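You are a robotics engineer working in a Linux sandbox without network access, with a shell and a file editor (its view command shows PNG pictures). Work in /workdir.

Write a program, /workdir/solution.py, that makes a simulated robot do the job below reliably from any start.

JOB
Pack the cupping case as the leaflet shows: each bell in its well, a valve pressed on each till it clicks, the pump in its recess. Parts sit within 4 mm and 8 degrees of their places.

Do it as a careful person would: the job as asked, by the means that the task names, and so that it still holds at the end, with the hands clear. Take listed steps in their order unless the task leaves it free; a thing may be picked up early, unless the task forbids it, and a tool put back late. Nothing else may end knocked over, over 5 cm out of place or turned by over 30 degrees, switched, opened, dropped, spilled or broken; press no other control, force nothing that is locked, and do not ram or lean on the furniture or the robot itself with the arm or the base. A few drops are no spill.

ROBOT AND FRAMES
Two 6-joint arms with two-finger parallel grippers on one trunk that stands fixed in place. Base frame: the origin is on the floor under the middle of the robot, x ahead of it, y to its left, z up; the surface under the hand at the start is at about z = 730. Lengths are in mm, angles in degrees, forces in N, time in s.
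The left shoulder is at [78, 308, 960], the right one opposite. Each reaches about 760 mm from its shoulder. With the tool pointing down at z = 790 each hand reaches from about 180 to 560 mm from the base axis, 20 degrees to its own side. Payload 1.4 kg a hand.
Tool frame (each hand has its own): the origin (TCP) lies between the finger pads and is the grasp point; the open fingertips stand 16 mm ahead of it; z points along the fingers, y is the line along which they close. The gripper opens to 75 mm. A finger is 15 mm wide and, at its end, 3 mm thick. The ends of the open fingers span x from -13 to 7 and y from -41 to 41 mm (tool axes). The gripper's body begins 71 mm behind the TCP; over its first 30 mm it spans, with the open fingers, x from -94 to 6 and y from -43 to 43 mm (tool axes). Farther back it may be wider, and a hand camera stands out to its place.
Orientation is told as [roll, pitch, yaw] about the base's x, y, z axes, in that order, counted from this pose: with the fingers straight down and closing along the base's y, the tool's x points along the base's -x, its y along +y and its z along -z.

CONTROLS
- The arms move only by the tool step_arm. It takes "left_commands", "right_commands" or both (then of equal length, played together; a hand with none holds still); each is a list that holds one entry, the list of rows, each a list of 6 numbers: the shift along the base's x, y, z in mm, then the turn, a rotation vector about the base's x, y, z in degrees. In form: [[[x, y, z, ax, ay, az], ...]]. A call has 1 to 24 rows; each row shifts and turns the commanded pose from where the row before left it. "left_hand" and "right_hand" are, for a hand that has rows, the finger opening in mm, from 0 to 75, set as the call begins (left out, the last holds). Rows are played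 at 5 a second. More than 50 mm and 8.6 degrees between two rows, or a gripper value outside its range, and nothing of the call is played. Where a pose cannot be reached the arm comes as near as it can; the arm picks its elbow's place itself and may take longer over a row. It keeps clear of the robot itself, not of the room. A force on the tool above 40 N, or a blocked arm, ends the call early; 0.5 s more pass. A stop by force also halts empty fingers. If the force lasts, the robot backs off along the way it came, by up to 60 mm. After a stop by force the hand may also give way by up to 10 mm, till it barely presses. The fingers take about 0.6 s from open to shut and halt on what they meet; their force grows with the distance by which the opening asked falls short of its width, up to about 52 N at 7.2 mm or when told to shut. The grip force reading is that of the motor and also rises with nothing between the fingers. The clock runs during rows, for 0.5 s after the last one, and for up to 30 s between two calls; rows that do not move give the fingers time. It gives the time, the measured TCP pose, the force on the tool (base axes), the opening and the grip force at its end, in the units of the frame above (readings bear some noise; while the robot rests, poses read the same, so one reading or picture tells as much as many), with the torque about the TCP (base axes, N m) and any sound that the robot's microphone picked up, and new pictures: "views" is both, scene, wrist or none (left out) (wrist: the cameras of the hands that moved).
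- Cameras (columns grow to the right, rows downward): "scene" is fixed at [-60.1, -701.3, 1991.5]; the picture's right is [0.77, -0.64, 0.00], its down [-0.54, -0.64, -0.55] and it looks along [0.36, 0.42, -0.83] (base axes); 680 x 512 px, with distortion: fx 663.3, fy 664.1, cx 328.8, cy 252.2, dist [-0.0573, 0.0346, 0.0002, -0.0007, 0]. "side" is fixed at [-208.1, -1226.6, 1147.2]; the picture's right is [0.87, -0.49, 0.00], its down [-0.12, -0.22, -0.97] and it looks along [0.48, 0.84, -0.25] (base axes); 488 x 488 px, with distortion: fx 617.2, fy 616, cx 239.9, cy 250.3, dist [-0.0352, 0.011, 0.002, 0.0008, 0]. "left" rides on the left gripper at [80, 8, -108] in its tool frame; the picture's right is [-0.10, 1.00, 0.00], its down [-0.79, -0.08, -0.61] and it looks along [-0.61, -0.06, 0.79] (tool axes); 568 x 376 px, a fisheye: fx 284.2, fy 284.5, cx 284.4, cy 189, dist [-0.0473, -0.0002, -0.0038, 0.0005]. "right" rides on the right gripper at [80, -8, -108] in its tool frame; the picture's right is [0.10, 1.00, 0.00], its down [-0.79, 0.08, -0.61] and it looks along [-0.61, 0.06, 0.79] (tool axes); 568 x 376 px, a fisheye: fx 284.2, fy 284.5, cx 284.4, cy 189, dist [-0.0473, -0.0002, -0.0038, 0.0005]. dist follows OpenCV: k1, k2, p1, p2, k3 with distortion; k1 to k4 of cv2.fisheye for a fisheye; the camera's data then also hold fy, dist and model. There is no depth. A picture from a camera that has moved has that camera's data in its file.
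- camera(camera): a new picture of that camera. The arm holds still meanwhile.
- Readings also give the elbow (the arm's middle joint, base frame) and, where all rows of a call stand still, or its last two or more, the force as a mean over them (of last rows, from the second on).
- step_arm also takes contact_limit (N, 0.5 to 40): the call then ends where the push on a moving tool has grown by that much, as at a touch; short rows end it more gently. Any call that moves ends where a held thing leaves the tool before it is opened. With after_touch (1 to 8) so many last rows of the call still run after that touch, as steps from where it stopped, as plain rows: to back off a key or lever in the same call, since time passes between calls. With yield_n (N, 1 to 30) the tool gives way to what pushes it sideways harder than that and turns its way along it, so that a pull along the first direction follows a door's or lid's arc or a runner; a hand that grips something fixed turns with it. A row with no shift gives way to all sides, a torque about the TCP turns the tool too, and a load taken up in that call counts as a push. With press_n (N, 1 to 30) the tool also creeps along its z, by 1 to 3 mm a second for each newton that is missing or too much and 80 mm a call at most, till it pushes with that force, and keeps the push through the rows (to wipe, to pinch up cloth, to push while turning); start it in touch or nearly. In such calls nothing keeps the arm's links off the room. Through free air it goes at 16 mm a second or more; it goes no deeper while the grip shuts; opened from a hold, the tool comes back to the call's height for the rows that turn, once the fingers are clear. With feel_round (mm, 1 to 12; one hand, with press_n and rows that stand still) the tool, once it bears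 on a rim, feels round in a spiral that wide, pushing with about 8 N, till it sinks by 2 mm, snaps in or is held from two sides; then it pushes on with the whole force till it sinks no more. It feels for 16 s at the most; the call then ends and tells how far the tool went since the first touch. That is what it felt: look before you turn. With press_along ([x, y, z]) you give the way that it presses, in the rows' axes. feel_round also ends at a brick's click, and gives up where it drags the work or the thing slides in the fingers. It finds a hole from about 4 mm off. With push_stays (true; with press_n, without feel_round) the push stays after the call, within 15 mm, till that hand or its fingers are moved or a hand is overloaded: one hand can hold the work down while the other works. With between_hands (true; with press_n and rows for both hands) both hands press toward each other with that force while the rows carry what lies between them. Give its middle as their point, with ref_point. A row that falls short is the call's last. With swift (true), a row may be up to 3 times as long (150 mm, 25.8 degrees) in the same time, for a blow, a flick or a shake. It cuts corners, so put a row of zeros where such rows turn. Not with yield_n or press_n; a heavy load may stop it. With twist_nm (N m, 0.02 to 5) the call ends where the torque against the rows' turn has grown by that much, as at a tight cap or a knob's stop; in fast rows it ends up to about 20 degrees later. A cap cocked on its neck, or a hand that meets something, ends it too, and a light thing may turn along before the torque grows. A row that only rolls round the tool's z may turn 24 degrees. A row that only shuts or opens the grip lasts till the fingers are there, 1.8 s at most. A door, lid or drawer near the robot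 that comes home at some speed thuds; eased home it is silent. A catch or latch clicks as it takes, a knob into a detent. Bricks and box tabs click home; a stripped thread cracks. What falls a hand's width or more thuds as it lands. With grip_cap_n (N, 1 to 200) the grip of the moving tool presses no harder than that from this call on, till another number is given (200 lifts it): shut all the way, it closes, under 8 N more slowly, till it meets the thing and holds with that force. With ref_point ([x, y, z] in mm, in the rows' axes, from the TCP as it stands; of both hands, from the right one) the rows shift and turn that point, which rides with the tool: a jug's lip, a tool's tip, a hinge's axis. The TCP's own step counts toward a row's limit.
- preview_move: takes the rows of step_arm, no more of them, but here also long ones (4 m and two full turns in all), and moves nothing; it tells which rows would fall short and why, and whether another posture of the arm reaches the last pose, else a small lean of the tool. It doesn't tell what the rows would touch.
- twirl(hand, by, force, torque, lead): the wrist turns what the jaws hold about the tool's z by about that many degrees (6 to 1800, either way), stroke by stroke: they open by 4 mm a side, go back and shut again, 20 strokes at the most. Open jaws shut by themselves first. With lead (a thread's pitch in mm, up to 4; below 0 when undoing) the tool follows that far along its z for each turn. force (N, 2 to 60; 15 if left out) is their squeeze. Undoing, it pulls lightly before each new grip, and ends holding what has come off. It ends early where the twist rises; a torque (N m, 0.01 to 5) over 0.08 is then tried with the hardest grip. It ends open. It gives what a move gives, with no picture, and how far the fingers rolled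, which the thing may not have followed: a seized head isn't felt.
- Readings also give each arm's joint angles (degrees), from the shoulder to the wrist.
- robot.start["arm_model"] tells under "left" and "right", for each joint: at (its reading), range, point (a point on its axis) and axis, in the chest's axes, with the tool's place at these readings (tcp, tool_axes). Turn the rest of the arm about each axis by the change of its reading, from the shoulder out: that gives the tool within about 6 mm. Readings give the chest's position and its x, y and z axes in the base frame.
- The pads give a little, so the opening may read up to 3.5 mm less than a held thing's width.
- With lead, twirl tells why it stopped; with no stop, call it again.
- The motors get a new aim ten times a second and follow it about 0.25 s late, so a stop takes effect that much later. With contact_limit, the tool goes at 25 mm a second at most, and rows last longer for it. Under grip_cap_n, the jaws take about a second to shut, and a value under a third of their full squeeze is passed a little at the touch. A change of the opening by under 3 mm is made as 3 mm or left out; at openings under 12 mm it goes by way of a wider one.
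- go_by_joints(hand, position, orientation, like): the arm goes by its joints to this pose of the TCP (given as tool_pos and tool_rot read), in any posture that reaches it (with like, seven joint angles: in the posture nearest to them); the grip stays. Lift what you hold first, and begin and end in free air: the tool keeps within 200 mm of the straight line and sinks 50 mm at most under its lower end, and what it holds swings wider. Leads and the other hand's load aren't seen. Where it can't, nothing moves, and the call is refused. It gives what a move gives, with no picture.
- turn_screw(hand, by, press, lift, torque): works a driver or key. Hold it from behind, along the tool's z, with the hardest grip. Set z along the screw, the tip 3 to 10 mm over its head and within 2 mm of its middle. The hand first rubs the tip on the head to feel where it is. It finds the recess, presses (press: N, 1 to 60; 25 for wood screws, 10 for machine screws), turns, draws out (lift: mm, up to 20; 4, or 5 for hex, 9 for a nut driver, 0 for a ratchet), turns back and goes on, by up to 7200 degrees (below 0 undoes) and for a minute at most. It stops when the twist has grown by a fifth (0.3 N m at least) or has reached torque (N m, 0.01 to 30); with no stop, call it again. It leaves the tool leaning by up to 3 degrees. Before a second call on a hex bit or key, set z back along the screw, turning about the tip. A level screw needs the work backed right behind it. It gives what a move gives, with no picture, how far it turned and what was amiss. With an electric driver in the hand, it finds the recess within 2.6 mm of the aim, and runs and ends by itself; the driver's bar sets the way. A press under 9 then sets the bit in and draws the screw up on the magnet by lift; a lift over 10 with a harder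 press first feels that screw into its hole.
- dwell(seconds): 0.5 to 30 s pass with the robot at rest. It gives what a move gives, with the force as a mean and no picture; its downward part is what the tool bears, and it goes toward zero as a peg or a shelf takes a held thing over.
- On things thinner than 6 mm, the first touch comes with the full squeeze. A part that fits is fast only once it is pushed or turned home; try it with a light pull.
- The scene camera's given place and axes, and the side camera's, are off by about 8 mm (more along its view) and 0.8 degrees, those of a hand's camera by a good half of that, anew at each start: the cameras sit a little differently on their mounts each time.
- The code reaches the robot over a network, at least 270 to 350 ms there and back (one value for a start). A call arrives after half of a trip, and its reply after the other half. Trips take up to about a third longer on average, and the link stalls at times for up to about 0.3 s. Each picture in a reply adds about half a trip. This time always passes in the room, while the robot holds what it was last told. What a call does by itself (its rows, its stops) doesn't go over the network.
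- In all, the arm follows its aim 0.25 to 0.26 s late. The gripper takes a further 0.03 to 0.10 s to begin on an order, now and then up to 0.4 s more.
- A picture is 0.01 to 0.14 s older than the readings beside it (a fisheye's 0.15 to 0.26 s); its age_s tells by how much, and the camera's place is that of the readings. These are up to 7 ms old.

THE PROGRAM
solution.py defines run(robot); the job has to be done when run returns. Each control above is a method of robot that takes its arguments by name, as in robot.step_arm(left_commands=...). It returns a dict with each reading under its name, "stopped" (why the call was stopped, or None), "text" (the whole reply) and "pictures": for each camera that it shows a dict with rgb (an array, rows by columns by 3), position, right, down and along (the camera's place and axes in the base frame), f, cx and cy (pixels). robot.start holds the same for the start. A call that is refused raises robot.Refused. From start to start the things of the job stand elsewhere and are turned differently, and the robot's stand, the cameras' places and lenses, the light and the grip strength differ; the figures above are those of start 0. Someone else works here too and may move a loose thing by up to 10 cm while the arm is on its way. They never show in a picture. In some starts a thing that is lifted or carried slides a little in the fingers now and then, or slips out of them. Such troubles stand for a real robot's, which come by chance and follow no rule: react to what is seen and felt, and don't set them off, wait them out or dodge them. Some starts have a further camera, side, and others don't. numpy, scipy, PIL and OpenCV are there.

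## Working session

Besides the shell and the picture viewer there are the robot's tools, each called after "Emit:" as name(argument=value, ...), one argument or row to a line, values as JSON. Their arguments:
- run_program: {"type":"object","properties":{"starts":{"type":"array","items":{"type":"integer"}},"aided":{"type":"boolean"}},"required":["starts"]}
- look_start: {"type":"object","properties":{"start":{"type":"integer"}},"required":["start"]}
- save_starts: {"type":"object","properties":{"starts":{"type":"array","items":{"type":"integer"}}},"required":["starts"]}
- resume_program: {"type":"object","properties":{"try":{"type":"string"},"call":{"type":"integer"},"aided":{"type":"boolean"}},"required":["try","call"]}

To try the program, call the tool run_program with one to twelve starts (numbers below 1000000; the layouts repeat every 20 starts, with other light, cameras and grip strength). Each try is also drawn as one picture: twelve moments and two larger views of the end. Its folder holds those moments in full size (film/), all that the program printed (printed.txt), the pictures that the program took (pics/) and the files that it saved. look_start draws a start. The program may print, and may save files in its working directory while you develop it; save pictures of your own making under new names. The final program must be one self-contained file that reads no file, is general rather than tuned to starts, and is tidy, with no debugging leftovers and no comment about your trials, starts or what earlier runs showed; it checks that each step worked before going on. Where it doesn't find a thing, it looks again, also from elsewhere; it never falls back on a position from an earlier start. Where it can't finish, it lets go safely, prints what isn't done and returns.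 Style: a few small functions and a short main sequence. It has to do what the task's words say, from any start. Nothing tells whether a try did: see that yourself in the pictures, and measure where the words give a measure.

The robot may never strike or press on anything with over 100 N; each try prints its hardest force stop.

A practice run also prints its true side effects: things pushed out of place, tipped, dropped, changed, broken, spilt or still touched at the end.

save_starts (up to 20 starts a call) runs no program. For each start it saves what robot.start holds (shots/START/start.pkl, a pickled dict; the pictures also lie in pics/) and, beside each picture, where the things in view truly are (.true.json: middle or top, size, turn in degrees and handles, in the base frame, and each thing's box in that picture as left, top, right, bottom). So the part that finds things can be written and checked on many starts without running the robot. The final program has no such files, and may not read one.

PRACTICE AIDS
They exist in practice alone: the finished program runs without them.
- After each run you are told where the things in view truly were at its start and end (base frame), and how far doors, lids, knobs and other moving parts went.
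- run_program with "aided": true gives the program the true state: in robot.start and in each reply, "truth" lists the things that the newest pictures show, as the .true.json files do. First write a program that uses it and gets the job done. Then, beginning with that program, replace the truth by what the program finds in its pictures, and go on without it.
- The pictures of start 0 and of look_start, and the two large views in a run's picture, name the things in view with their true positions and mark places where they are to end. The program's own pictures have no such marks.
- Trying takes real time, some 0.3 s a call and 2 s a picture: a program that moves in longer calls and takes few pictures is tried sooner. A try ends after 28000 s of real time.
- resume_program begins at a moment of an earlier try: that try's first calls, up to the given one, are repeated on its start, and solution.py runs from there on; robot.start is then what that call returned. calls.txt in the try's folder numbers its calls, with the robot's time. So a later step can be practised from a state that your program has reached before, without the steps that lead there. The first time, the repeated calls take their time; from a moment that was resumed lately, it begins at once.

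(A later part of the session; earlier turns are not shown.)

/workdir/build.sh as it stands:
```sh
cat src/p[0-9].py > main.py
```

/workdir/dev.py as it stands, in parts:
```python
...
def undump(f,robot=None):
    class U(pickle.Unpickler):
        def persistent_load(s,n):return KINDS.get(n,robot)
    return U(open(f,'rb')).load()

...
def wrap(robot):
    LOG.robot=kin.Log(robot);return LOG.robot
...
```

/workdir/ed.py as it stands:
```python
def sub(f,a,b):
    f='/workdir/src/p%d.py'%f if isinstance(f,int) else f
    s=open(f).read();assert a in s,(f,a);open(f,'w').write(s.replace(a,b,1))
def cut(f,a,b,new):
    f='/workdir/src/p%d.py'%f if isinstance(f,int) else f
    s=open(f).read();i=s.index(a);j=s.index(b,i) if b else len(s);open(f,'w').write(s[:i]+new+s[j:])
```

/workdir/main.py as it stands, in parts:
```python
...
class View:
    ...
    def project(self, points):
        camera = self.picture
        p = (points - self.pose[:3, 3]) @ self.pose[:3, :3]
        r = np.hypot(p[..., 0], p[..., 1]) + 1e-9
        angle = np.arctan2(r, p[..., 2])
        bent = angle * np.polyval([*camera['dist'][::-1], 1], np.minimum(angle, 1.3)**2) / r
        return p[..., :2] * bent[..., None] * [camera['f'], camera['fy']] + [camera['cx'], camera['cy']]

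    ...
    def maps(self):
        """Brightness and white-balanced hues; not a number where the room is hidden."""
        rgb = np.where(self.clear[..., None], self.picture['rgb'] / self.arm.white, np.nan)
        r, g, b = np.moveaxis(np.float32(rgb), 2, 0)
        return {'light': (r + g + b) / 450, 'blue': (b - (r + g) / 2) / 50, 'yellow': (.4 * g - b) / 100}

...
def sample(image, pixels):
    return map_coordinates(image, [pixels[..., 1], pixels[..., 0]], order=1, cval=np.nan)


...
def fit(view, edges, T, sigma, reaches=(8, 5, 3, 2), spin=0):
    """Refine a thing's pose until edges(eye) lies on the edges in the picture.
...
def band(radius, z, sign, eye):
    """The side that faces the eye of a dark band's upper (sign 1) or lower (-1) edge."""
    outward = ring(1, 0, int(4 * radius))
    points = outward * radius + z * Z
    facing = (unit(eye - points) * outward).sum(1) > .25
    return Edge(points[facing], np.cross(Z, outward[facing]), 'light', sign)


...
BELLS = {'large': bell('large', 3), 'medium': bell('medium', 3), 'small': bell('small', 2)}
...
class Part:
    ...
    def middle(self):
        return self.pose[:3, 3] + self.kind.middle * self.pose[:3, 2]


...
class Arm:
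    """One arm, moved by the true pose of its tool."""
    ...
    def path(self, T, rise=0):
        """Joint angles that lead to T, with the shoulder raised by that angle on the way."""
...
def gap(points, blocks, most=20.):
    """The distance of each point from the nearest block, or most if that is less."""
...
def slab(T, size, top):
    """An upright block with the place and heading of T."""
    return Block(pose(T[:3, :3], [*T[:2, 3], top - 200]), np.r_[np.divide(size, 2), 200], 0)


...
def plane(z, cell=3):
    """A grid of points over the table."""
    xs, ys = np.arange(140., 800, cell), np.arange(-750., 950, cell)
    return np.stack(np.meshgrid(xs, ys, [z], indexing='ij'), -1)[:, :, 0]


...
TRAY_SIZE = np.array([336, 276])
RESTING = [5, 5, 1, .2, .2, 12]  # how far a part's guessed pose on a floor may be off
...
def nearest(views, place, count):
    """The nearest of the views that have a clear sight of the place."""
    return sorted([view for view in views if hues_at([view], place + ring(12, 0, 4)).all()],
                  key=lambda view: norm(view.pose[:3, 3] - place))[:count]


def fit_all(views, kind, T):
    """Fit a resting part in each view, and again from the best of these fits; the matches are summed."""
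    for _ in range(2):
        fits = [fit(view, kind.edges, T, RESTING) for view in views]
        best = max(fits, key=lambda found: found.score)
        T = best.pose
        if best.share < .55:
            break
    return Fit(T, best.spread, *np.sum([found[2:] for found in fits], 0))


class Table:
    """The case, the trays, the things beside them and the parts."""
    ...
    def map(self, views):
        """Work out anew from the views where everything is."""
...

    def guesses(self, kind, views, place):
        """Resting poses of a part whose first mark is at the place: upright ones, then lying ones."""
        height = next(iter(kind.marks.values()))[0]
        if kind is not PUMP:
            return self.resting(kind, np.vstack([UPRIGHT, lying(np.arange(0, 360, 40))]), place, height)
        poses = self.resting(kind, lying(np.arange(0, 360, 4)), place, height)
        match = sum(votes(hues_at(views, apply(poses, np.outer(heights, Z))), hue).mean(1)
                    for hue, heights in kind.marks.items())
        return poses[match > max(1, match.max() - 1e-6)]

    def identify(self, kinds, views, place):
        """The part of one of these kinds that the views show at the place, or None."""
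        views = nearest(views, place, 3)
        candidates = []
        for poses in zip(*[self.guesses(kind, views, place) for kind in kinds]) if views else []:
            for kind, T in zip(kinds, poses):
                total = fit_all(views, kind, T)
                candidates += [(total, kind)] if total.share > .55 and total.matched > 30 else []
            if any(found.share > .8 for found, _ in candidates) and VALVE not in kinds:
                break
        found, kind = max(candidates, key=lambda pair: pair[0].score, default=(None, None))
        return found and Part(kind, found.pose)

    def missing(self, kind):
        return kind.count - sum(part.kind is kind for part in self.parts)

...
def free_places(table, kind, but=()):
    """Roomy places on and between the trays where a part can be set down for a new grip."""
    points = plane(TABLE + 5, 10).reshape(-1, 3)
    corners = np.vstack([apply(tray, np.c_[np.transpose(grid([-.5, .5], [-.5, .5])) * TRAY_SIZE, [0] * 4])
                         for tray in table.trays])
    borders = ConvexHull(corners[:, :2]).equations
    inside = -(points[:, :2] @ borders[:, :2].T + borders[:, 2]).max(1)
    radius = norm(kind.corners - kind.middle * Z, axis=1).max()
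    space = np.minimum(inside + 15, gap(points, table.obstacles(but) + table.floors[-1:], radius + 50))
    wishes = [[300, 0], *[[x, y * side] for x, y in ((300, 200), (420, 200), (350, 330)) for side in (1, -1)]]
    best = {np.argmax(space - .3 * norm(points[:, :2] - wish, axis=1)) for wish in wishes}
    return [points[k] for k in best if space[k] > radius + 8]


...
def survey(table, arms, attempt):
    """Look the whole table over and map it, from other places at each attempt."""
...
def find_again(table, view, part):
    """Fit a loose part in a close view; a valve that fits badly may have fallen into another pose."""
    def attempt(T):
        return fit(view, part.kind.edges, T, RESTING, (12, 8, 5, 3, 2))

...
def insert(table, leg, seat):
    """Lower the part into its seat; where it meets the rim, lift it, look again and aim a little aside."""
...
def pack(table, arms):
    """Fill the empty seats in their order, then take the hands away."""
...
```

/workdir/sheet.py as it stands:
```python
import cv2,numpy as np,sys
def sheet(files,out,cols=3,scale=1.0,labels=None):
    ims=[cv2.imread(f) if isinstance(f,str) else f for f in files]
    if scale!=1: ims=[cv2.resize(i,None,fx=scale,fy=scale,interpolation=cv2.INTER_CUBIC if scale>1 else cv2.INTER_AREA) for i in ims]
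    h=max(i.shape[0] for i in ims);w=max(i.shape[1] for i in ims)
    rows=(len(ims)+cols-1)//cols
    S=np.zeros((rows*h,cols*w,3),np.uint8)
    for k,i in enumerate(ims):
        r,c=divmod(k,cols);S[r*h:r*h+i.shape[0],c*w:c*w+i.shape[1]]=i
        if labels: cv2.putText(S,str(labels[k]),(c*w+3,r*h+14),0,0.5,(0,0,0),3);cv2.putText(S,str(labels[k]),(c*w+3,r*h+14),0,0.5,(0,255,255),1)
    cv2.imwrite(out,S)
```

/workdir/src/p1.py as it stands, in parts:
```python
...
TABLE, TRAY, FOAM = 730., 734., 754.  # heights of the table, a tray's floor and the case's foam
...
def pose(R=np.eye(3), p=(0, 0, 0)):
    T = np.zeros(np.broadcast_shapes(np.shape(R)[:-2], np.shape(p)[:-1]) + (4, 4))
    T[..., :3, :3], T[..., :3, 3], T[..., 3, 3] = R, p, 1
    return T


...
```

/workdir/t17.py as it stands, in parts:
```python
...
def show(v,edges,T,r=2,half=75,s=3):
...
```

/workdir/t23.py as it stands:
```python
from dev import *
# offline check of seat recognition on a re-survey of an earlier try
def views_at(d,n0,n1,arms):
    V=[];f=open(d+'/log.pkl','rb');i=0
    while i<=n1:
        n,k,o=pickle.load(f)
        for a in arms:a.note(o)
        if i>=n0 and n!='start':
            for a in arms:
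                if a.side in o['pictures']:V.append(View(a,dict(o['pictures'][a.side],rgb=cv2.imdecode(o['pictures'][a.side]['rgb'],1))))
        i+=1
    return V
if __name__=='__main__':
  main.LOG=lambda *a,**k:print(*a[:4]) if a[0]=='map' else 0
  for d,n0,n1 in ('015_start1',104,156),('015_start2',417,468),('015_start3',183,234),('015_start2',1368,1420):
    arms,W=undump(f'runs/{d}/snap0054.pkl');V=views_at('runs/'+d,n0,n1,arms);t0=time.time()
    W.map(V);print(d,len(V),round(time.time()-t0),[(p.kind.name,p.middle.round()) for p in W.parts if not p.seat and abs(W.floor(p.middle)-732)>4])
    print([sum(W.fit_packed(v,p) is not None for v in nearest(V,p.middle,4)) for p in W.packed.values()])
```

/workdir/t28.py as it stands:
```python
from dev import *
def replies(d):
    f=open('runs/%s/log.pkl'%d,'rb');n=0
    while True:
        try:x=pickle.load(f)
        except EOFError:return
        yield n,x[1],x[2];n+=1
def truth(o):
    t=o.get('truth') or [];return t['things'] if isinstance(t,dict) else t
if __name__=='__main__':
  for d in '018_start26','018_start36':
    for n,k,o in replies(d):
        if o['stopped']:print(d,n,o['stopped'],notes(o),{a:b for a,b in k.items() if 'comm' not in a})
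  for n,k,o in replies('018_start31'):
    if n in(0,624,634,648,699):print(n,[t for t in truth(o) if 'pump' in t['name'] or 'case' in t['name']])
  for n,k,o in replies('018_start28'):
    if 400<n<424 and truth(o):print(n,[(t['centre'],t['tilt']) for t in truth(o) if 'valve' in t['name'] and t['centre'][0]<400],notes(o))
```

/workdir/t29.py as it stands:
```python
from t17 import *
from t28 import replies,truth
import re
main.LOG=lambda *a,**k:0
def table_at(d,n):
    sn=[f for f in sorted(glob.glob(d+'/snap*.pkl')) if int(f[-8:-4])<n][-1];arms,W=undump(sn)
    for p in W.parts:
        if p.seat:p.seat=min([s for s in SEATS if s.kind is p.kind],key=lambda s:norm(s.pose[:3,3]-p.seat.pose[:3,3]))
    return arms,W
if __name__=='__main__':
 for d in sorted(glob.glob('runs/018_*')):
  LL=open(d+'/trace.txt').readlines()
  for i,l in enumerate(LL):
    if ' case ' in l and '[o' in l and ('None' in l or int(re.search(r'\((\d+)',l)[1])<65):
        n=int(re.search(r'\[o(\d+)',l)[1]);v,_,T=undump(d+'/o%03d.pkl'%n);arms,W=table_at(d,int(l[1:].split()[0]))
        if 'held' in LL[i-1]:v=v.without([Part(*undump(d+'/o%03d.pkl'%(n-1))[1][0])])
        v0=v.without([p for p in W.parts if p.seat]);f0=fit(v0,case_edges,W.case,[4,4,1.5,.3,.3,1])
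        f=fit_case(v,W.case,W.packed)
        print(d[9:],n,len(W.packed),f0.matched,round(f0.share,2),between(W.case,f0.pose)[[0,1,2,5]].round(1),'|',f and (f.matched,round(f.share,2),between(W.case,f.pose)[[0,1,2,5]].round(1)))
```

View /workdir/v/a.png

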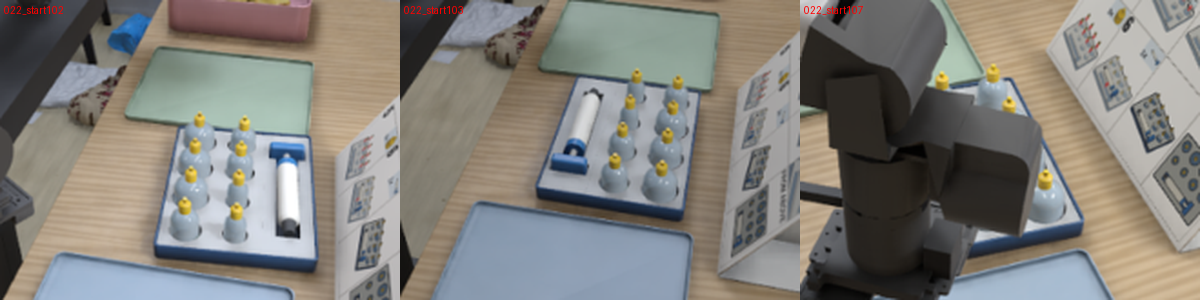

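```bash
cd /workdir && python3 - <<'E'
import glob
from PIL import Image
f=sorted(glob.glob('runs/022_start107/pics/*.png'),key=lambda s:int(s.split('/')[-1].split('_')[0]))
g=sorted(glob.glob('runs/022_start119/pics/*.png'),key=lambda s:int(s.split('/')[-1].split('_')[0]))
print([x.split('/')[-1] for x in g[36:62]])
W=Image.new('RGB',(568*3,376*2))
for i,x in enumerate([f[-5],f[-3],f[-10]]+[g[-3],g[-21],g[-22]]):W.paste(Image.open(x),(i%3*568,i//3*376))
W.save('v/a.png')
E
cat kin.py | sed -n '/class Log/,$p'; cat sol_dev.py; sed -n 150,240p runs/022_start119/calls.txt | awk '{printf "%s:%s ",$1,$2}'
```

```text
['158_right.png', '164_left.png', '166_left.png', '169_left.png', '171_left.png', '173_left.png', '175_left.png', '178_left.png', '180_left.png', '182_left.png', '184_left.png', '187_left.png', '189_left.png', '192_right.png', '194_right.png', '197_right.png', '199_right.png', '201_right.png', '203_right.png', '205_right.png', '208_right.png', '210_right.png', '212_right.png', '214_right.png', '216_right.png', '220_left.png']
class Log:
    def __init__(s,robot):
        s.n=0;s.r=robot;s.start=robot.start;s.Refused=robot.Refused;s.f=open('log.pkl','wb');s.put('start',{},robot.start)
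    def put(s,n,k,o):
        o=dict(o);o['pictures']={c:dict(p,rgb=cv2.imencode('.png',p['rgb'])[1]) for c,p in (o.get('pictures') or {}).items()}
        pickle.dump((n,k,o),s.f);s.f.flush()
    def __getattr__(s,n):
        def f(**k):
            o=getattr(s.r,n)(**k);s.n+=1;s.put(n,k,o);return o
        return f
def load(d):
    L=[];f=open(d+'/log.pkl','rb')
    while True:
        try:n,k,o=pickle.load(f)
        except EOFError:return L
        for p in o['pictures'].values():p['rgb']=cv2.imdecode(p['rgb'],1)
        L.append((n,k,o))
class Arm:
    def __init__(s,robot,h):
        s.r=robot;s.h=h;s.o=robot.start;s.T=tool(s.o,h)
    def path(s,Ts,settle=2,hand=None,**k):
        rows=[];P=s.T
        for T in Ts:
            rows.append(list(np.r_[T[:3,3]-P[:3,3],Rot.from_matrix(T[:3,:3]@P[:3,:3].T).as_rotvec(degrees=True)]));P=T
        rows+=[[0.]*6]*settle
        while rows:
            a={s.h+'_commands':[rows[:24]]};rows=rows[24:]
            if hand is not None:a[s.h+'_hand']=hand
            kk=dict(k)
            if rows: kk.pop('views',None)
            s.o=s.r.step_arm(**a,**kk);s.T=tool(s.o,s.h)
            if s.o['stopped']: print('STOPPED',s.o['stopped']);break
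        return s.o
    def go(s,T,step=35,**k):
        a,b=ik(s.h,s.T),ik(s.h,T)
        for n in range(1,99):
            Ts=[s.T]+[fk(s.h,a+(b-a)*(i+1)/n) for i in range(n)]
            if all(np.linalg.norm(d[:3])<step and np.linalg.norm(d[3:])<8 for d in (log6(inv(A)@B) for A,B in zip(Ts,Ts[1:]))):break
        return s.path(Ts[1:],**k)
    def line(s,T,step=20,**k):
        d=T[:3,3]-s.T[:3,3];w=Rot.from_matrix(T[:3,:3]@s.T[:3,:3].T).as_rotvec(degrees=True)
        n=int(max(1,np.ceil(np.linalg.norm(d)/step),np.ceil(np.linalg.norm(w)/6)))
        return s.path([pose(rv(w*(i+1)/n)@s.T[:3,:3],s.T[:3,3]+d*(i+1)/n) for i in range(n)],**k)
    def say(s,m=''):
        o,h=s.o,s.h;print(m,o['t'],o[h+'_tool_pos'],o[h+'_tool_rot'],'F',o[h+'_ft_force'],'w',o[h+'_gripper_width'],o[h+'_grasp_force'],o['stopped'],[l for l in o['text'].split('\n') if not l.startswith(('left_','right_','t:','chest')) and 'allow a turn' not in l])
import sys; sys.path.insert(0,'/workdir')
import dev,main
def run(robot):
    main.run(dev.wrap(robot))
150:272.5 151:273.6 152:276.8 153:277.9 154:280.1 155:281.1 156:283.9 157:285.0 158:287.4 159:288.4 160:292.4 161:293.6 162:294.7 163:296.7 164:297.7 165:299.9 166:300.9 167:303.1 168:304.2 169:306.2 170:307.3 171:309.4 172:310.5 173:313.7 174:314.7 175:317.1 176:318.1 177:321.2 178:322.2 179:324.2 180:325.2 181:328.4 182:329.4 183:331.8 184:332.8 185:338.4 186:352.6 187:353.6 188:355.9 189:356.9 190:359.1 191:360.1 192:362.5 193:363.6 194:365.6 195:366.7 196:368.9 197:370.2 198:374.0 199:375.1 200:377.5 201:378.6 202:381.8 203:382.8 204:385.0 205:386.0 206:388.9 207:389.9 208:392.3 209:393.4 210:397.4 211:398.8 212:399.9 213:402.1 214:403.1 215:405.3 216:406.3 217:408.8 218:409.9 219:411.9 220:412.9 221:415.1 222:416.1 223:419.8 224:420.8 225:423.2 226:424.2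 227:427.4 228:428.4 229:430.5 230:431.5 231:434.3 232:435.3 233:437.7 234:438.8 235:444.4 236:459.9 237:460.9 238:463.2 239:464.2 240:466.4 
```

View /workdir/v/a.png

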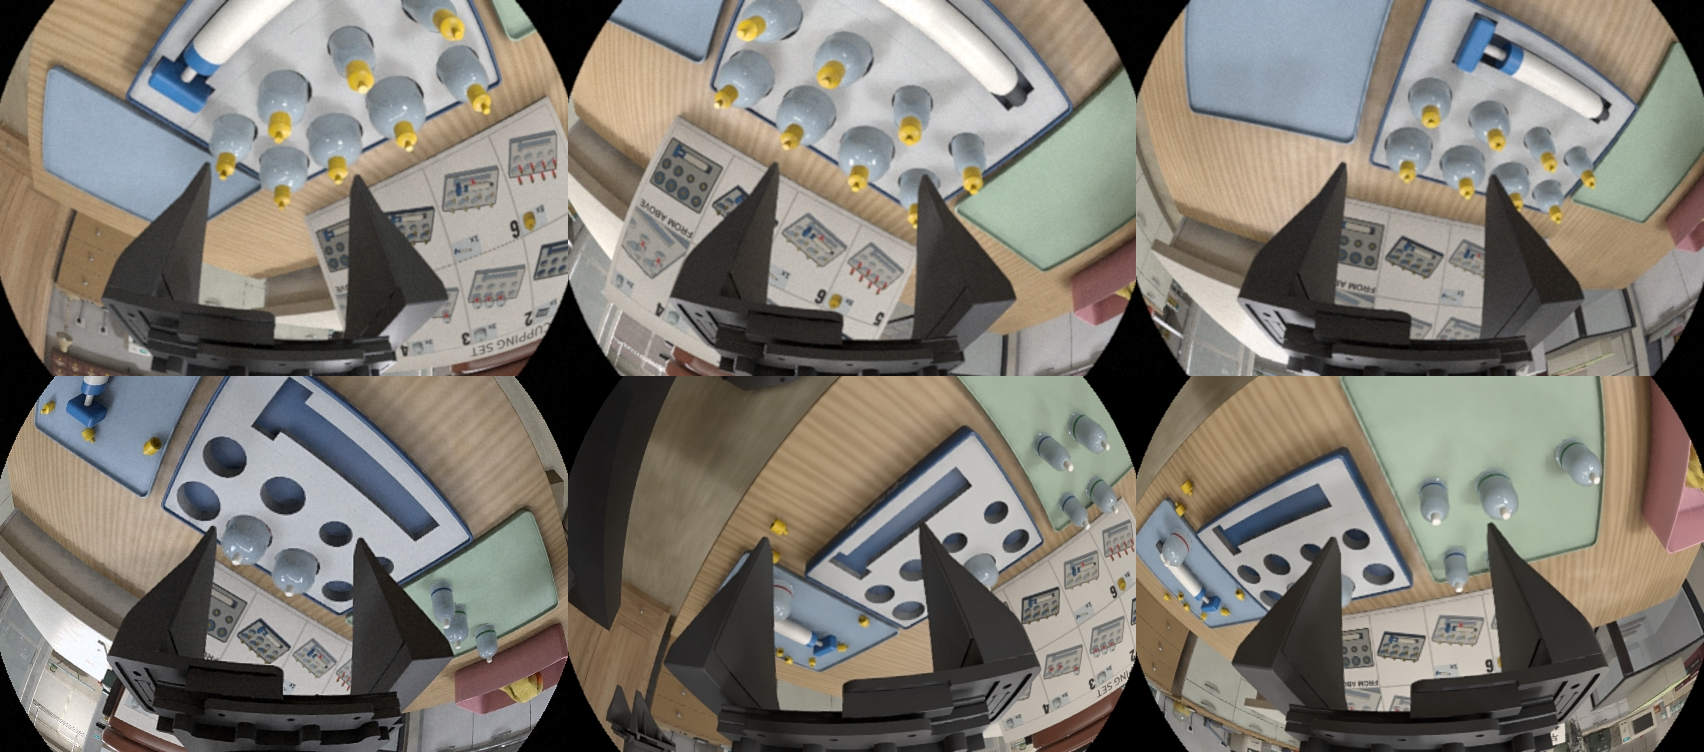

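```bash
cd /workdir && cat > sol_short.py <<'E'
import sys; sys.path.insert(0,'/workdir')
import dev,main
from main import *
def run(robot):
    robot=dev.wrap(robot)
    arms, table = [Arm(robot, side) for side in ('left', 'right')], Table()
    for attempt in range(3):
        try:
            survey(table, arms, attempt)
            if not table.empty:return print('packed')
            pack(table, arms)
        except Mishap as t:
            print(t);dev.LOG('MISHAP',t)
E
cp sol_short.py solution.py
```

```text
(no output)
```

Emit:
run_program(
  starts=[119],
  aided=true,
)

```text
start 119: the program ran to its end; ended at 451 s after 237 calls; force stops 0; side effects: none; picture: runs/023_start119/film.png
truly, at the start (base frame, mm): cupping case middle [530.0, 0.0, 744.0], turned -90.0 degrees; medium cupping bell middle [520.0, 285.0, 766.0], turned -20.0 degrees; large cupping bell middle [415.0, 291.0, 766.0], turned 171.0 degrees; large cupping bell middle [597.0, 378.0, 766.0], turned -62.0 degrees; large cupping bell middle [492.0, 482.0, 762.0], turned -95.0 degrees; small cupping bell middle [619.0, 213.0, 766.0], turned -39.0 degrees; small cupping bell middle [506.0, 215.0, 766.0], turned 69.0 degrees; medium cupping bell middle [638.0, 277.0, 766.0], turned -95.0 degrees; medium cupping bell middle [500.0, 391.0, 766.0], turned 0.0 degrees; hand pump middle [484.0, -290.0, 750.0], turned -5.0 degrees; cup valve middle [354.0, -106.0, 738.0], turned -4.0 degrees; cup valve middle [368.0, -156.0, 738.0], turned 178.0 degrees; cup valve middle [567.0, -428.0, 742.0], turned -28.0 degrees; cup valve middle [610.0, -395.0, 745.0], turned 0.0 degrees; cup valve middle [581.0, -187.0, 742.0], turned -27.0 degrees; cup valve middle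 [616.0, -289.0, 742.0], turned 71.0 degrees
truly, at the end (base frame, mm): cupping case middle [530.0, 0.0, 744.0], turned -90.0 degrees; medium cupping bell middle [520.0, 285.0, 766.0], turned -20.0 degrees; large cupping bell middle [603.0, -36.0, 767.0], turned 120.0 degrees; large cupping bell middle [603.0, 34.0, 767.0], turned -97.0 degrees; large cupping bell middle [394.0, -228.0, 766.0], turned 143.0 degrees; small cupping bell middle [619.0, 213.0, 766.0], turned -39.0 degrees; small cupping bell middle [506.0, 215.0, 766.0], turned 69.0 degrees; medium cupping bell middle [638.0, 277.0, 766.0], turned -95.0 degrees; medium cupping bell middle [500.0, 391.0, 766.0], turned 0.0 degrees; hand pump middle [484.0, -290.0, 750.0], turned -5.0 degrees; cup valve middle [354.0, -106.0, 738.0], turned -4.0 degrees; cup valve middle [368.0, -156.0, 738.0], turned 178.0 degrees; cup valve middle [568.0, -426.0, 743.0], turned 62.0 degrees; cup valve middle [610.0, -395.0, 745.0], turned 0.0 degrees; cup valve middle [582.0, -185.0, 742.0], turned 65.0 degrees; cup valve middle [614.0, -287.0, 743.0], turned 143.0 degrees
a large bell is not where it was
no large bell was found
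no large bell was found
```

```bash
cd /workdir && cp final_v1.py solution.py && grep -v " low " runs/023_start119/trace.txt | tail -16 | cut -c1-200; cat t17.py | head -30
```

```text
#237   packed 5 0.21 [2.  0.4 0.7] [o052]
#237   packed 0 0.0 [ 0.1 -0.2 -0. ] [o053]
#237   packed 4 0.13 [ 1.9 -1.4 -0. ] [o054]
#237   packed 1 0.04 [ 0.3  0.7 -0. ] [o055]
#237   sits medium bell 0 [] 
#237   packed 0 0.0 [0. 0. 0.] [o056]
#237   packed 0 0.0 [0. 0. 0.] [o057]
#237   packed 0 0.0 [0. 0. 0.] [o058]
#237   packed 0 0.0 [0. 0. 0.] [o059]
#237   packed 2 0.04 [-0.1  0.4  0. ] [o060]
#237   packed 1 0.03 [-0.4 -0.4 -0.1] [o061]
#237   packed 0 0.0 [0. 0. 0.] [o062]
#237   sits medium bell 0 [] 
#237 map [537.2   3.5] 2 [1, 0, 0, 0, 0] 
#237 SNAP 
#237 MISHAP no large bell was found 
from dev import *
from sheet import sheet
import re
def show(v,edges,T,r=2,half=75,s=3):
    P=np.vstack([apply(T,e.points) for e in edges((inv(T)@v.pose)[:3,3])]);c=(v.project(P).min(0)+v.project(P).max(0))/2
    M=np.array([[s,0,s*(half-c[0])],[0,s,s*(half-c[1])]]);im=cv2.warpAffine(v.picture['rgb'][...,::-1],M,(2*half*s,)*2,flags=cv2.INTER_CUBIC)
    for e in edges((inv(T)@v.pose)[:3,3]):
        if not len(e.points):continue
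        p,nn,off,ins=trace(v,T,e,r)
        good={tuple(x) for x,o in zip(p,off) if abs(o)<.9};fnd={tuple(x) for x in p}
        for x,i in zip(apply(T,e.points),ins):
            if i:cv2.circle(im,tuple(np.int32((M@np.r_[v.project(x),1])*16).tolist()),20,(0,200,0) if tuple(x) in good else (0,140,255) if tuple(x) in fnd else (0,0,255),-1,cv2.LINE_AA,4)
    return im
if __name__=='__main__':
  ims=[]
  for d,ks in ('012_start6',(0,3,6,9)),('012_start9',(0,2,4,6)):
    ns=[int(re.search(r'\[o(\d+)',l)[1]) for l in open(f'runs/{d}/trace.txt') if 'held' in l]
    for k in ks:
        v,parts,_=undump('runs/%s/o%03d.pkl'%(d,ns[k]));ims.append(show(v,parts[0][0].edges,parts[0][1],half=85,s=2))
  sheet(ims,'v/a.png',4,1.1)
```

```bash
cd /workdir && grep -n "pick\|MISHAP\|map\|down" runs/023_start119/trace.txt | cut -c1-160; cat > t49.py <<'E'
from t29 import *
from t23 import views_at
d='runs/023_start119';arms,W=table_at(d,240)
V=views_at(d,186,237,arms)
place=np.array([400,-226,772.])
vs=nearest(V,place,6);ims=[]
for v in vs:
    c=v.project(place);M=np.array([[3,0,3*(55-c[0])],[0,3,3*(55-c[1])]])
    w=lambda im:cv2.warpAffine(im,M,(330,330),flags=cv2.INTER_CUBIC)
    b=v.maps['blue'];l=v.maps['light']
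    print(np.nanmedian(b[int(c[1])-6:int(c[1])+6,int(c[0])-6:int(c[0])+6]),np.nanmedian(l[int(c[1])-6:int(c[1])+6,int(c[0])-6:int(c[0])+6]),sample(b,v.project(np.array([[450,-380,734.],[560,-240,734]]))),sample(l,v.project(np.array([[450,-380,734.],[560,-240,734]]))))
    g=lambda x:cv2.cvtColor(np.uint8(np.nan_to_num(x).clip(0,255)),8)
    ims.append([w(v.picture['rgb'][...,::-1].copy()),w(g(128+b*150)),w(g(128+b/l*150))])
cv2.imwrite('v/a.png',np.hstack([np.vstack(x) for x in ims[:5]]))
E
python3 t49.py
```

```text
17:#54 map [537.2   2.1] 0 [0, 0, 0, 0, 0] 
20:#56 pick large bell left True [599.4 384.1 763.2] 164 0.78 [-0.8 -0.6  1.4  3.5] [o015]
44:#82 pick large bell left True [417.1 293.9 765.3] 81 0.6 [-0.5  1.1 -0.4 -0.1] [o020]
69:#109 pick large bell left False [492.2 486.8 762.6] 156 0.82 [-1.9 -0.2  0.1 -1.4] [o025]
86:#129   down [-0.1  0.2  1. ] -0.08 F[2.2, -2.6, 2.0] 
88:#134 pick large bell right True [ 402.8 -225.7  764. ] 91 0.43 [ 3.1  1.3 -1.1  0.4] [o027]
89:#137 MISHAP a large bell is not where it was 
114:#187 map [537.    4.7] 2 [1, 0, 0, 0, 0] 
116:#187 MISHAP no large bell was found 
133:#237 map [537.2   3.5] 2 [1, 0, 0, 0, 0] 
135:#237 MISHAP no large bell was found 
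0.28329942 1.1293347 [nan nan] [nan nan]
0.2712593 1.1203728 [nan nan] [nan nan]
0.3159366 1.0513072 [ nan 0.44] [ nan 0.97]
0.29295868 0.9272411 [0.38 0.42] [1.14 1.21]
0.31474793 1.1193008 [0.48  nan] [1.07  nan]
0.29295546 1.0186298 [0.45  nan] [0.96  nan]/workdir/t49.py:13: RuntimeWarning: invalid value encountered in divide
  ims.append([w(v.picture['rgb'][...,::-1].copy()),w(g(128+b*150)),w(g(128+b/l*150))])
```

View /workdir/v/a.png

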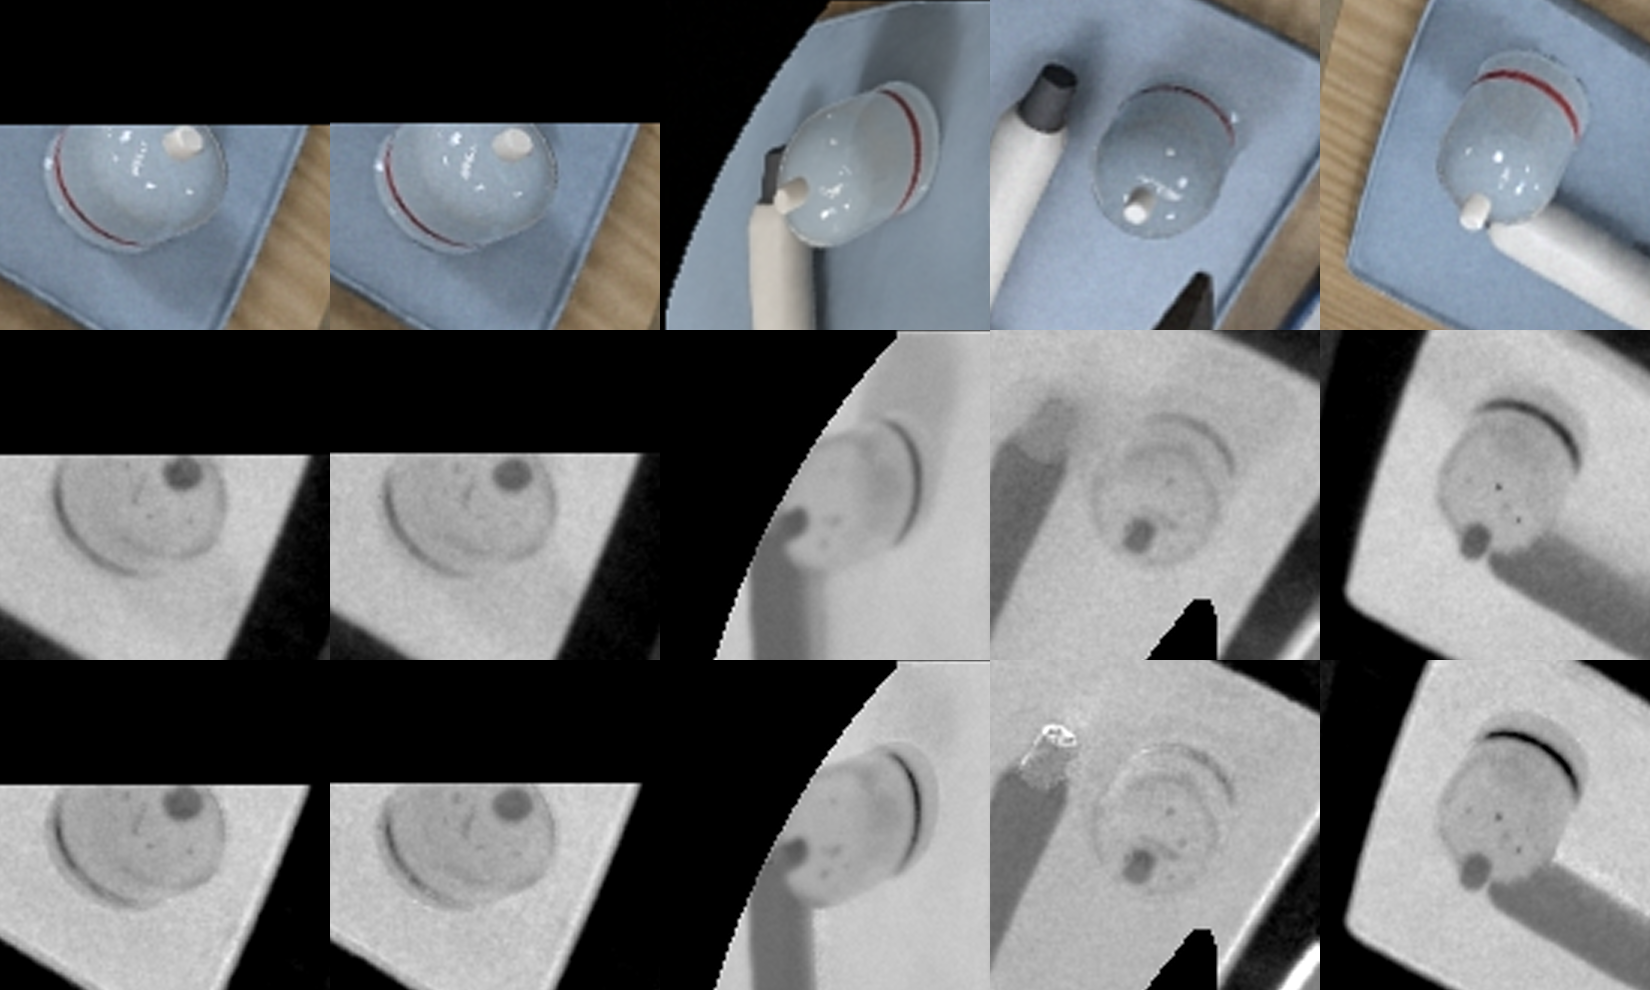

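```bash
cd /workdir && cat t48.py && python3 - <<'E'
from ed import *
sub(5,'''def fit_all(views, kind, T):
    """Fit a resting part in each view, and again from the best of these fits; the matches are summed."""
    for _ in range(2):
        fits = [fit(view, kind.edges, T, RESTING) for view in views]''','''def fit_all(views, edges, T):
    """Fit a resting part in each view, and again from the best of these fits; the matches are summed."""
    for _ in range(2):
        fits = [fit(view, edges, T, RESTING) for view in views]''')
sub(5,'''    def guesses(self, kind, views, place):''','''    def faint(self, kind, places):
        """Whether the part is hard to see at each of the places, as a bell is on the blue tray."""
        return bool(kind.bands) & (gap(places, [slab(self.trays[1], TRAY_SIZE, FOAM + 100)]) < 0)

    def edges(self, kind, place):
        """The edges of a part that rests there; a faint one is less blue than its ground."""
        if not self.faint(kind, place[None]):
            return kind.edges
        return lambda eye: [edge._replace(sign=-1) if edge.map == 'blue' else edge for edge in kind.edges(eye)]

    def guesses(self, kind, views, place):''')
sub(5,"total = fit_all(views, kind, T)","total = fit_all(views, self.edges(kind, place), T)")
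sub(8,"return fit(view, part.kind.edges, T, RESTING, (12, 8, 5, 3, 2))","return fit(view, table.edges(part.kind, part.middle), T, RESTING, (12, 8, 5, 3, 2))")
sub(6,"""    points = plane(TABLE + 5, 10).reshape(-1, 3)
""","""    points = plane(TABLE + 5, 10).reshape(-1, 3)
    points = points[~table.faint(kind, points)]
""")
E
sh build.sh; cat > t50.py <<'E'
from t29 import *
from t23 import views_at
d='runs/023_start119';ims=[]
for n0,n1 in (137,187),(187,237):
    arms,W=table_at(d,n1+2);V=views_at(d,n0,n1,arms);oi=Table.identify
    def ident(self,ks,views,place):
        r=oi(self,ks,views,place)
        if ks[0].bands:print('seed',place.round(),r and (r.kind.name,r.middle.round()))
        return r
    Table.identify=ident;W.map(V);Table.identify=oi
    print([W.missing(k) for k in BELLS.values()])
    place=np.array([400,-226,772.]);k=BELLS['large']
    for v in nearest(V,place,3):
        f=fit(v,W.edges(k,place),W.guesses(k,V,place)[0],RESTING);print(f.matched,round(f.share,2),f.pose[:3,3]);ims.append(show(v,W.edges(k,place),f.pose,half=55))
v,parts,_=undump(d+'/o027.pkl');f=find_again(W,v,Part(*parts[0]));print(f.matched,f.share,f.pose[:3,3],parts[0][1][:3,3]);ims.append(show(v,W.edges(k,place),f.pose,half=55))
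sheet(ims,'v/a.png',4,1)
E
python3 t50.py
```

```text
from t29 import *
# whole-job dry run of the planner from the first map of every stored try
for d in sys.argv[1:]:
    arms,W=undump(sorted(glob.glob(d+'/snap*.pkl'))[0]);W.failures=[];out=[];t0=time.time()
    try:
        for seat in SEATS:
            s=''
            for k in range(8):
                leg=plan(W,arms,seat);s+='%s%d'%('' if leg.part.kind is seat.kind else '*',leg.cost)+'>'*(not leg.final)
                if leg.final:leg.part.pose,leg.part.seat=W.case@seat.pose,seat;break
                ax=leg.end[:3,2];leg.part.pose=W.resting(leg.part.kind,np.eye(3) if ax[2]>.7 else lying(np.degrees(np.arctan2(ax[1],ax[0]))),leg.end[:3,3],0)
            else:s+='LOOP'
            out.append(s)
    except Mishap as e:out.append('!!! '+str(e))
    print(d[5:],' '.join(out),flush=True)
seed [497. 393. 772.] ('medium bell', array([503., 396., 763.]))
seed [506. 219. 772.] ('small bell', array([511., 221., 763.]))
seed [524. 294. 772.] ('medium bell', array([524., 290., 763.]))
seed [635. 282. 772.] ('medium bell', array([641., 284., 764.]))
seed [620. 219. 772.] ('small bell', array([624., 220., 762.]))
seed [185. 540. 772.] None
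seed [590. -27. 792.] None
seed [ 398. -216.  772.] None
seed [590.  39. 792.] None
seed [227. 615. 772.] None
seed [203. 477. 772.] None
seed [ 536. -390.  772.] None
seed [254. 375. 772.] None
seed [ 332. -402.  772.] None
[1, 0, 0]
66 0.46 [ 404.36 -225.98  734.19]
73 0.43 [ 403.14 -226.29  734.24]
92 0.4 [ 404.48 -224.97  733.86]
seed [500. 396. 772.] ('medium bell', array([502., 396., 763.]))
seed [506. 219. 772.] ('small bell', array([511., 220., 762.]))
seed [521. 294. 772.] ('medium bell', array([524., 290., 763.]))
seed [638. 285. 772.] ('medium bell', array([642., 284., 763.]))
seed [620. 219. 772.] ('small bell', array([624., 219., 762.]))
seed [194. 906. 772.] None
seed [ 401. -216.  772.] None
seed [590. -30. 792.] None
seed [590.  42. 792.] None
seed [266. 921. 772.] None
seed [224. 342. 772.] None
seed [221. 513. 772.] None
seed [185. 585. 772.] None
seed [191. 744. 772.] None
seed [215. 657. 772.] None
seed [275. 648. 772.] None
seed [740. 315. 772.] None
seed [248. 594. 772.] None
seed [ 572. -405.  772.] None
[1, 0, 0]
79 0.45 [ 403.06 -225.74  734.11]
112 0.57 [ 404.47 -224.63  733.64]
92 0.41 [ 405.19 -224.38  733.73]
104 0.4928909952606635 [ 405.04 -224.7   734.2 ] [ 405.99 -224.4   732.92]
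```

View /workdir/v/a.png

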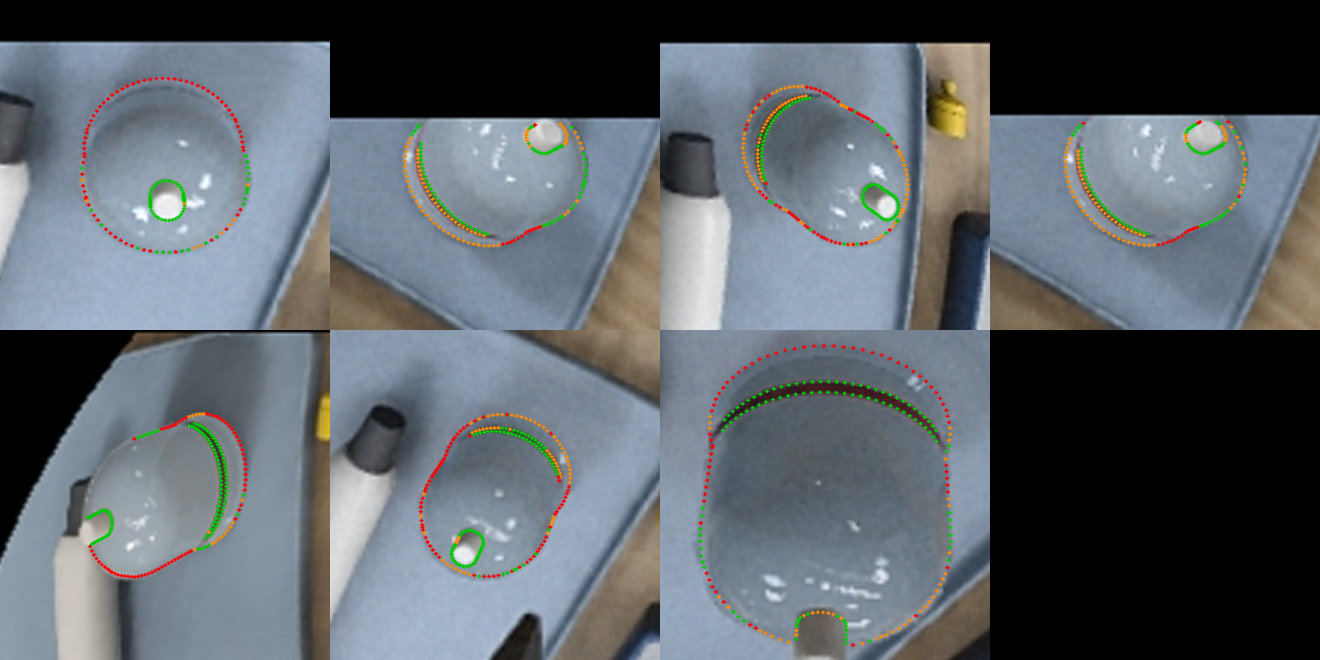

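```bash
cd /workdir && python3 - <<'E'
from ed import *
cut(5,"    def edges(self, kind, place):","    def guesses(",'''    def edges(self, kind, place):
        """The edges that a part shows there; of a faint bell, only its nipple and band."""
        return (lambda eye: kind.edges(eye)[2:]) if self.faint(kind, place[None]) else kind.edges

''')
sub('t48.py',"s+='%s%d'%('' if leg.part.kind is seat.kind else '*',leg.cost)","s+='%s%d'%('' if leg.part.kind is seat.kind else '*',C[-1])")
sub('t48.py',"for d in sys.argv","C=[];main.LOG=lambda *a,**k:C.append(a[-1])\nfor d in sys.argv")
E
sh build.sh; python3 t50.py | grep -v None; python3 - <<'E'
import glob,os
L={}
for d in sorted(glob.glob('/workdir/runs/02*_start*')+glob.glob('/workdir/runs/018_start*')):
    if glob.glob(d+'/snap*.pkl'):L[int(d.split('start')[1])%20]=d[9:]
print(len(L),sorted(L));open('/workdir/lay.txt','w').write('\n'.join(L[k] for k in sorted(L))+'\n')
E
(time xargs -a lay.txt -P2 -n4 env OMP_NUM_THREADS=1 python3 t48.py) 2>&1
```

```text
seed [497. 393. 772.] ('medium bell', array([503., 396., 763.]))
seed [506. 219. 772.] ('small bell', array([511., 221., 763.]))
seed [524. 294. 772.] ('medium bell', array([524., 290., 763.]))
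seed [635. 282. 772.] ('medium bell', array([641., 284., 764.]))
seed [620. 219. 772.] ('small bell', array([624., 220., 762.]))
seed [ 398. -216.  772.] ('large bell', array([ 404., -224.,  764.]))
[0, 0, 0]
46 0.96 [ 404.26 -225.96  734.09]
65 0.71 [ 403.95 -225.21  733.99]
103 0.95 [ 404.13 -225.84  734.  ]
seed [500. 396. 772.] ('medium bell', array([502., 396., 763.]))
seed [506. 219. 772.] ('small bell', array([511., 220., 762.]))
seed [521. 294. 772.] ('medium bell', array([524., 290., 763.]))
seed [638. 285. 772.] ('medium bell', array([642., 284., 763.]))
seed [620. 219. 772.] ('small bell', array([624., 219., 762.]))
seed [ 401. -216.  772.] ('large bell', array([ 404., -224.,  764.]))
[0, 0, 0]
71 0.74 [ 403.91 -224.81  734.06]
99 0.98 [ 404.38 -224.39  733.75]
69 0.64 [ 404.   -224.38  734.26]
90 0.989010989010989 [ 406.3  -224.24  732.58] [ 405.99 -224.4   732.92]
20 [0, 1, 2, 3, 4, 5, 6, 7, 8, 9, 10, 11, 12, 13, 14, 15, 16, 17, 18, 19]
020_start44 3 4 9>2 4 6 6>0 1 5 6 14>3 17>3 24>9 15>1 17>11>0 21>4 20>1 1
020_start40 3 4 10>2 4 5 13 1 3 19>6 19>6 16>3 22>9 16>1 18>11>0 23>15>3 28>3 1
021_start65 3 5 9 2 3 4 1 1 13 9 6 19>6 20>14>3 20>14>1 20>13>1 21>14>3 1
021_start41 4 11>2 13>3 4 6 11 1 3 19>6 22>5 21>15>3 26>19 21>13>1 19>12>0 25>5 23>15>3 1
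018_start26 1 1 3 0 0 1 0 1 12 17>6 18>6 14>1 14>1 18>12>1 17>0 17>11>0 6
018_start22 1 1 1 6 3 2 12 6 11>0 14>1 15>1 14>0 20>6 20>3 20>13>2 27>15>3 23
020_start47 2 2 7>1 3 3 9 1 3 6 14>3 15>1 24>9 17>11>0 17>11>0 21>14>3 63>12>1 1
020_start43 4 7 10 3 3 4 1 2 22>9 27>13 28>13 26>18>6 25>17>6 27>17>6 23>2 26>15>3 7
018_start28 6 14>6 13>5 5 4 8 1 4 26>13 27>13 24>9 29>10 26>17>6 23>16>3 27>17>5 29>18>6 4
021_start52 0 0 2 0 0 0 0 0 9 17>6 14>2 19>11>0 17>2 20>11>0 25>10>0 26>11>0 3
020_start49 1 1 1 3 0 0 1 0 0 11>0 12>0 16>2 17>11>0 20>11>0 27>14>3 31>12>1 2
021_start73 3 5 8 3 1 3 0 1 18>6 22>9 26>13 21>6 22>15>4 25>7 20>1 25>14>2 15
018_start30 4 5 10 3 3 6 0 1 20 20>9 18>6 18>6 16>3 18>1 22>1 26>15>3 2
021_start74 1 5 6 0 1 4 0 2 1 0 12>1 19>1 22>10>0 22>10>0 26>11>0 *0>17>0 0
020_start51 3 3 8 4 1 2 0 1 18 19>8 17>6 18>6 15>3 14>1 15>0 18>12>1 3
020_start55 0 1 2 0 0 2 0 1 9 7>0 16>3 13>0 15>1 22>6 18>11>0 35>11>0 4
018_start36 1 3 6 0 1 3 0 1 16>3 18>6 19>6 18>2 19>4 19>13>1 21>12>0 25>12>1 2
020_start57 2 1 5 3 0 1 1 0 11>0 12>0 13>0 14>0 14>0 14>0 14>1 17>11>0 0
021_start78 0 0 2 0 0 0 0 0 12 17>1 17>3 19>13>1 18>11>0 19>1 19>11>0 20>11>0 7
023_start119 6 11 17>10 4 4 8 1 3 25>18 26>18 26>18 30>20>9 27>18>6 31>15>4 40>15>4 78>17>6 11>4

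real	7m41.973s
user	12m21.463s
sys	0m1.044s
```

```bash
cd /workdir && cat runs/022_start101/printed.txt; python3 - <<'E'
import glob
# surveys in 101: runs of pictures two calls apart
f=sorted(int(s.split('/')[-1].split('_')[0]) for s in glob.glob('runs/022_start101/pics/*.png'))
print(f)
E
```

```text
a large bell is not where it was
a medium bell was not brought over
the fingers did not get round a valve
the fingers did not get round a valve
the case is packed
[0, 0, 0, 0, 4, 7, 10, 12, 15, 17, 21, 23, 26, 29, 31, 34, 38, 40, 43, 45, 48, 50, 55, 57, 60, 62, 65, 67, 72, 82, 96, 100, 110, 123, 133, 145, 149, 159, 174, 180, 182, 184, 186, 188, 191, 193, 195, 197, 200, 202, 204, 207, 210, 212, 214, 216, 218, 220, 223, 225, 227, 229, 231, 235, 245, 258, 261, 271, 282, 284, 305, 308, 310, 312, 314, 316, 318, 320, 323, 325, 327, 329, 332, 334, 336, 339, 341, 343, 345, 347, 349, 351, 353, 355, 359, 369, 381, 385, 395, 405, 408, 418, 429, 432, 443, 454, 456, 467, 477, 487, 501, 503, 513, 523, 532, 550, 552, 560, 562, 564, 566, 568, 570, 573, 575, 577, 579, 581, 583, 586, 588, 590, 592, 594, 596, 598, 601, 603, 605, 607, 609, 612, 621, 632, 640, 642, 644, 646, 648, 650, 652, 654, 656, 658, 661, 663, 666, 668, 670, 672, 674, 676, 678, 680, 682, 684, 686, 688, 692, 701, 711, 720, 731, 740, 758, 760, 770, 781, 791, 806, 809, 820, 831, 840, 850, 860, 875, 877, 886, 897, 907, 917, 926, 942, 944, 954, 966, 975, 990, 993, 1002, 1013, 1022, 1032, 1042, 1056, 1058, 1069, 1080, 1083, 1085, 1087, 1089, 1091, 1093, 1095, 1097, 1099, 1101, 1103, 1105, 1108, 1110, 1112, 1114, 1116, 1119, 1121, 1123, 1125, 1127, 1129, 1131]
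```

```bash
cd /workdir && cat > pp.py <<'E'
import sys,glob
from PIL import Image,ImageDraw
d=sys.argv[1];ns=sys.argv[2:];c=3
W=Image.new('RGB',(568*c,376*((len(ns)+c-1)//c)))
for i,n in enumerate(ns):
    im=Image.open(glob.glob('runs/%s/pics/%03d_*.png'%(d,int(n)))[0]).convert('RGB');ImageDraw.Draw(im).text((4,4),n,fill=(255,255,0));W.paste(im,(i%c*568,i//c*376))
W.save('v/a.png')
E
python3 pp.py 022_start101 284 305 312 314 359 369 550 552 560 612 621 632; sed -n 262,292p runs/022_start101/calls.txt | awk '{printf "%s:%s ",$1,$2}'
```

```text
262:489.3 263:491.0 264:492.7 265:495.5 266:497.0 267:498.1 268:500.3 269:501.4 270:504.0 271:505.0 272:507.5 273:508.6 274:510.6 275:511.7 276:513.9 277:515.0 278:519.2 279:520.3 280:522.6 281:523.7 282:526.7 283:527.8 284:530.0 285:531.0 286:533.9 287:535.0 288:537.4 289:538.5 290:543.0 291:544.3 292:545.3 
```

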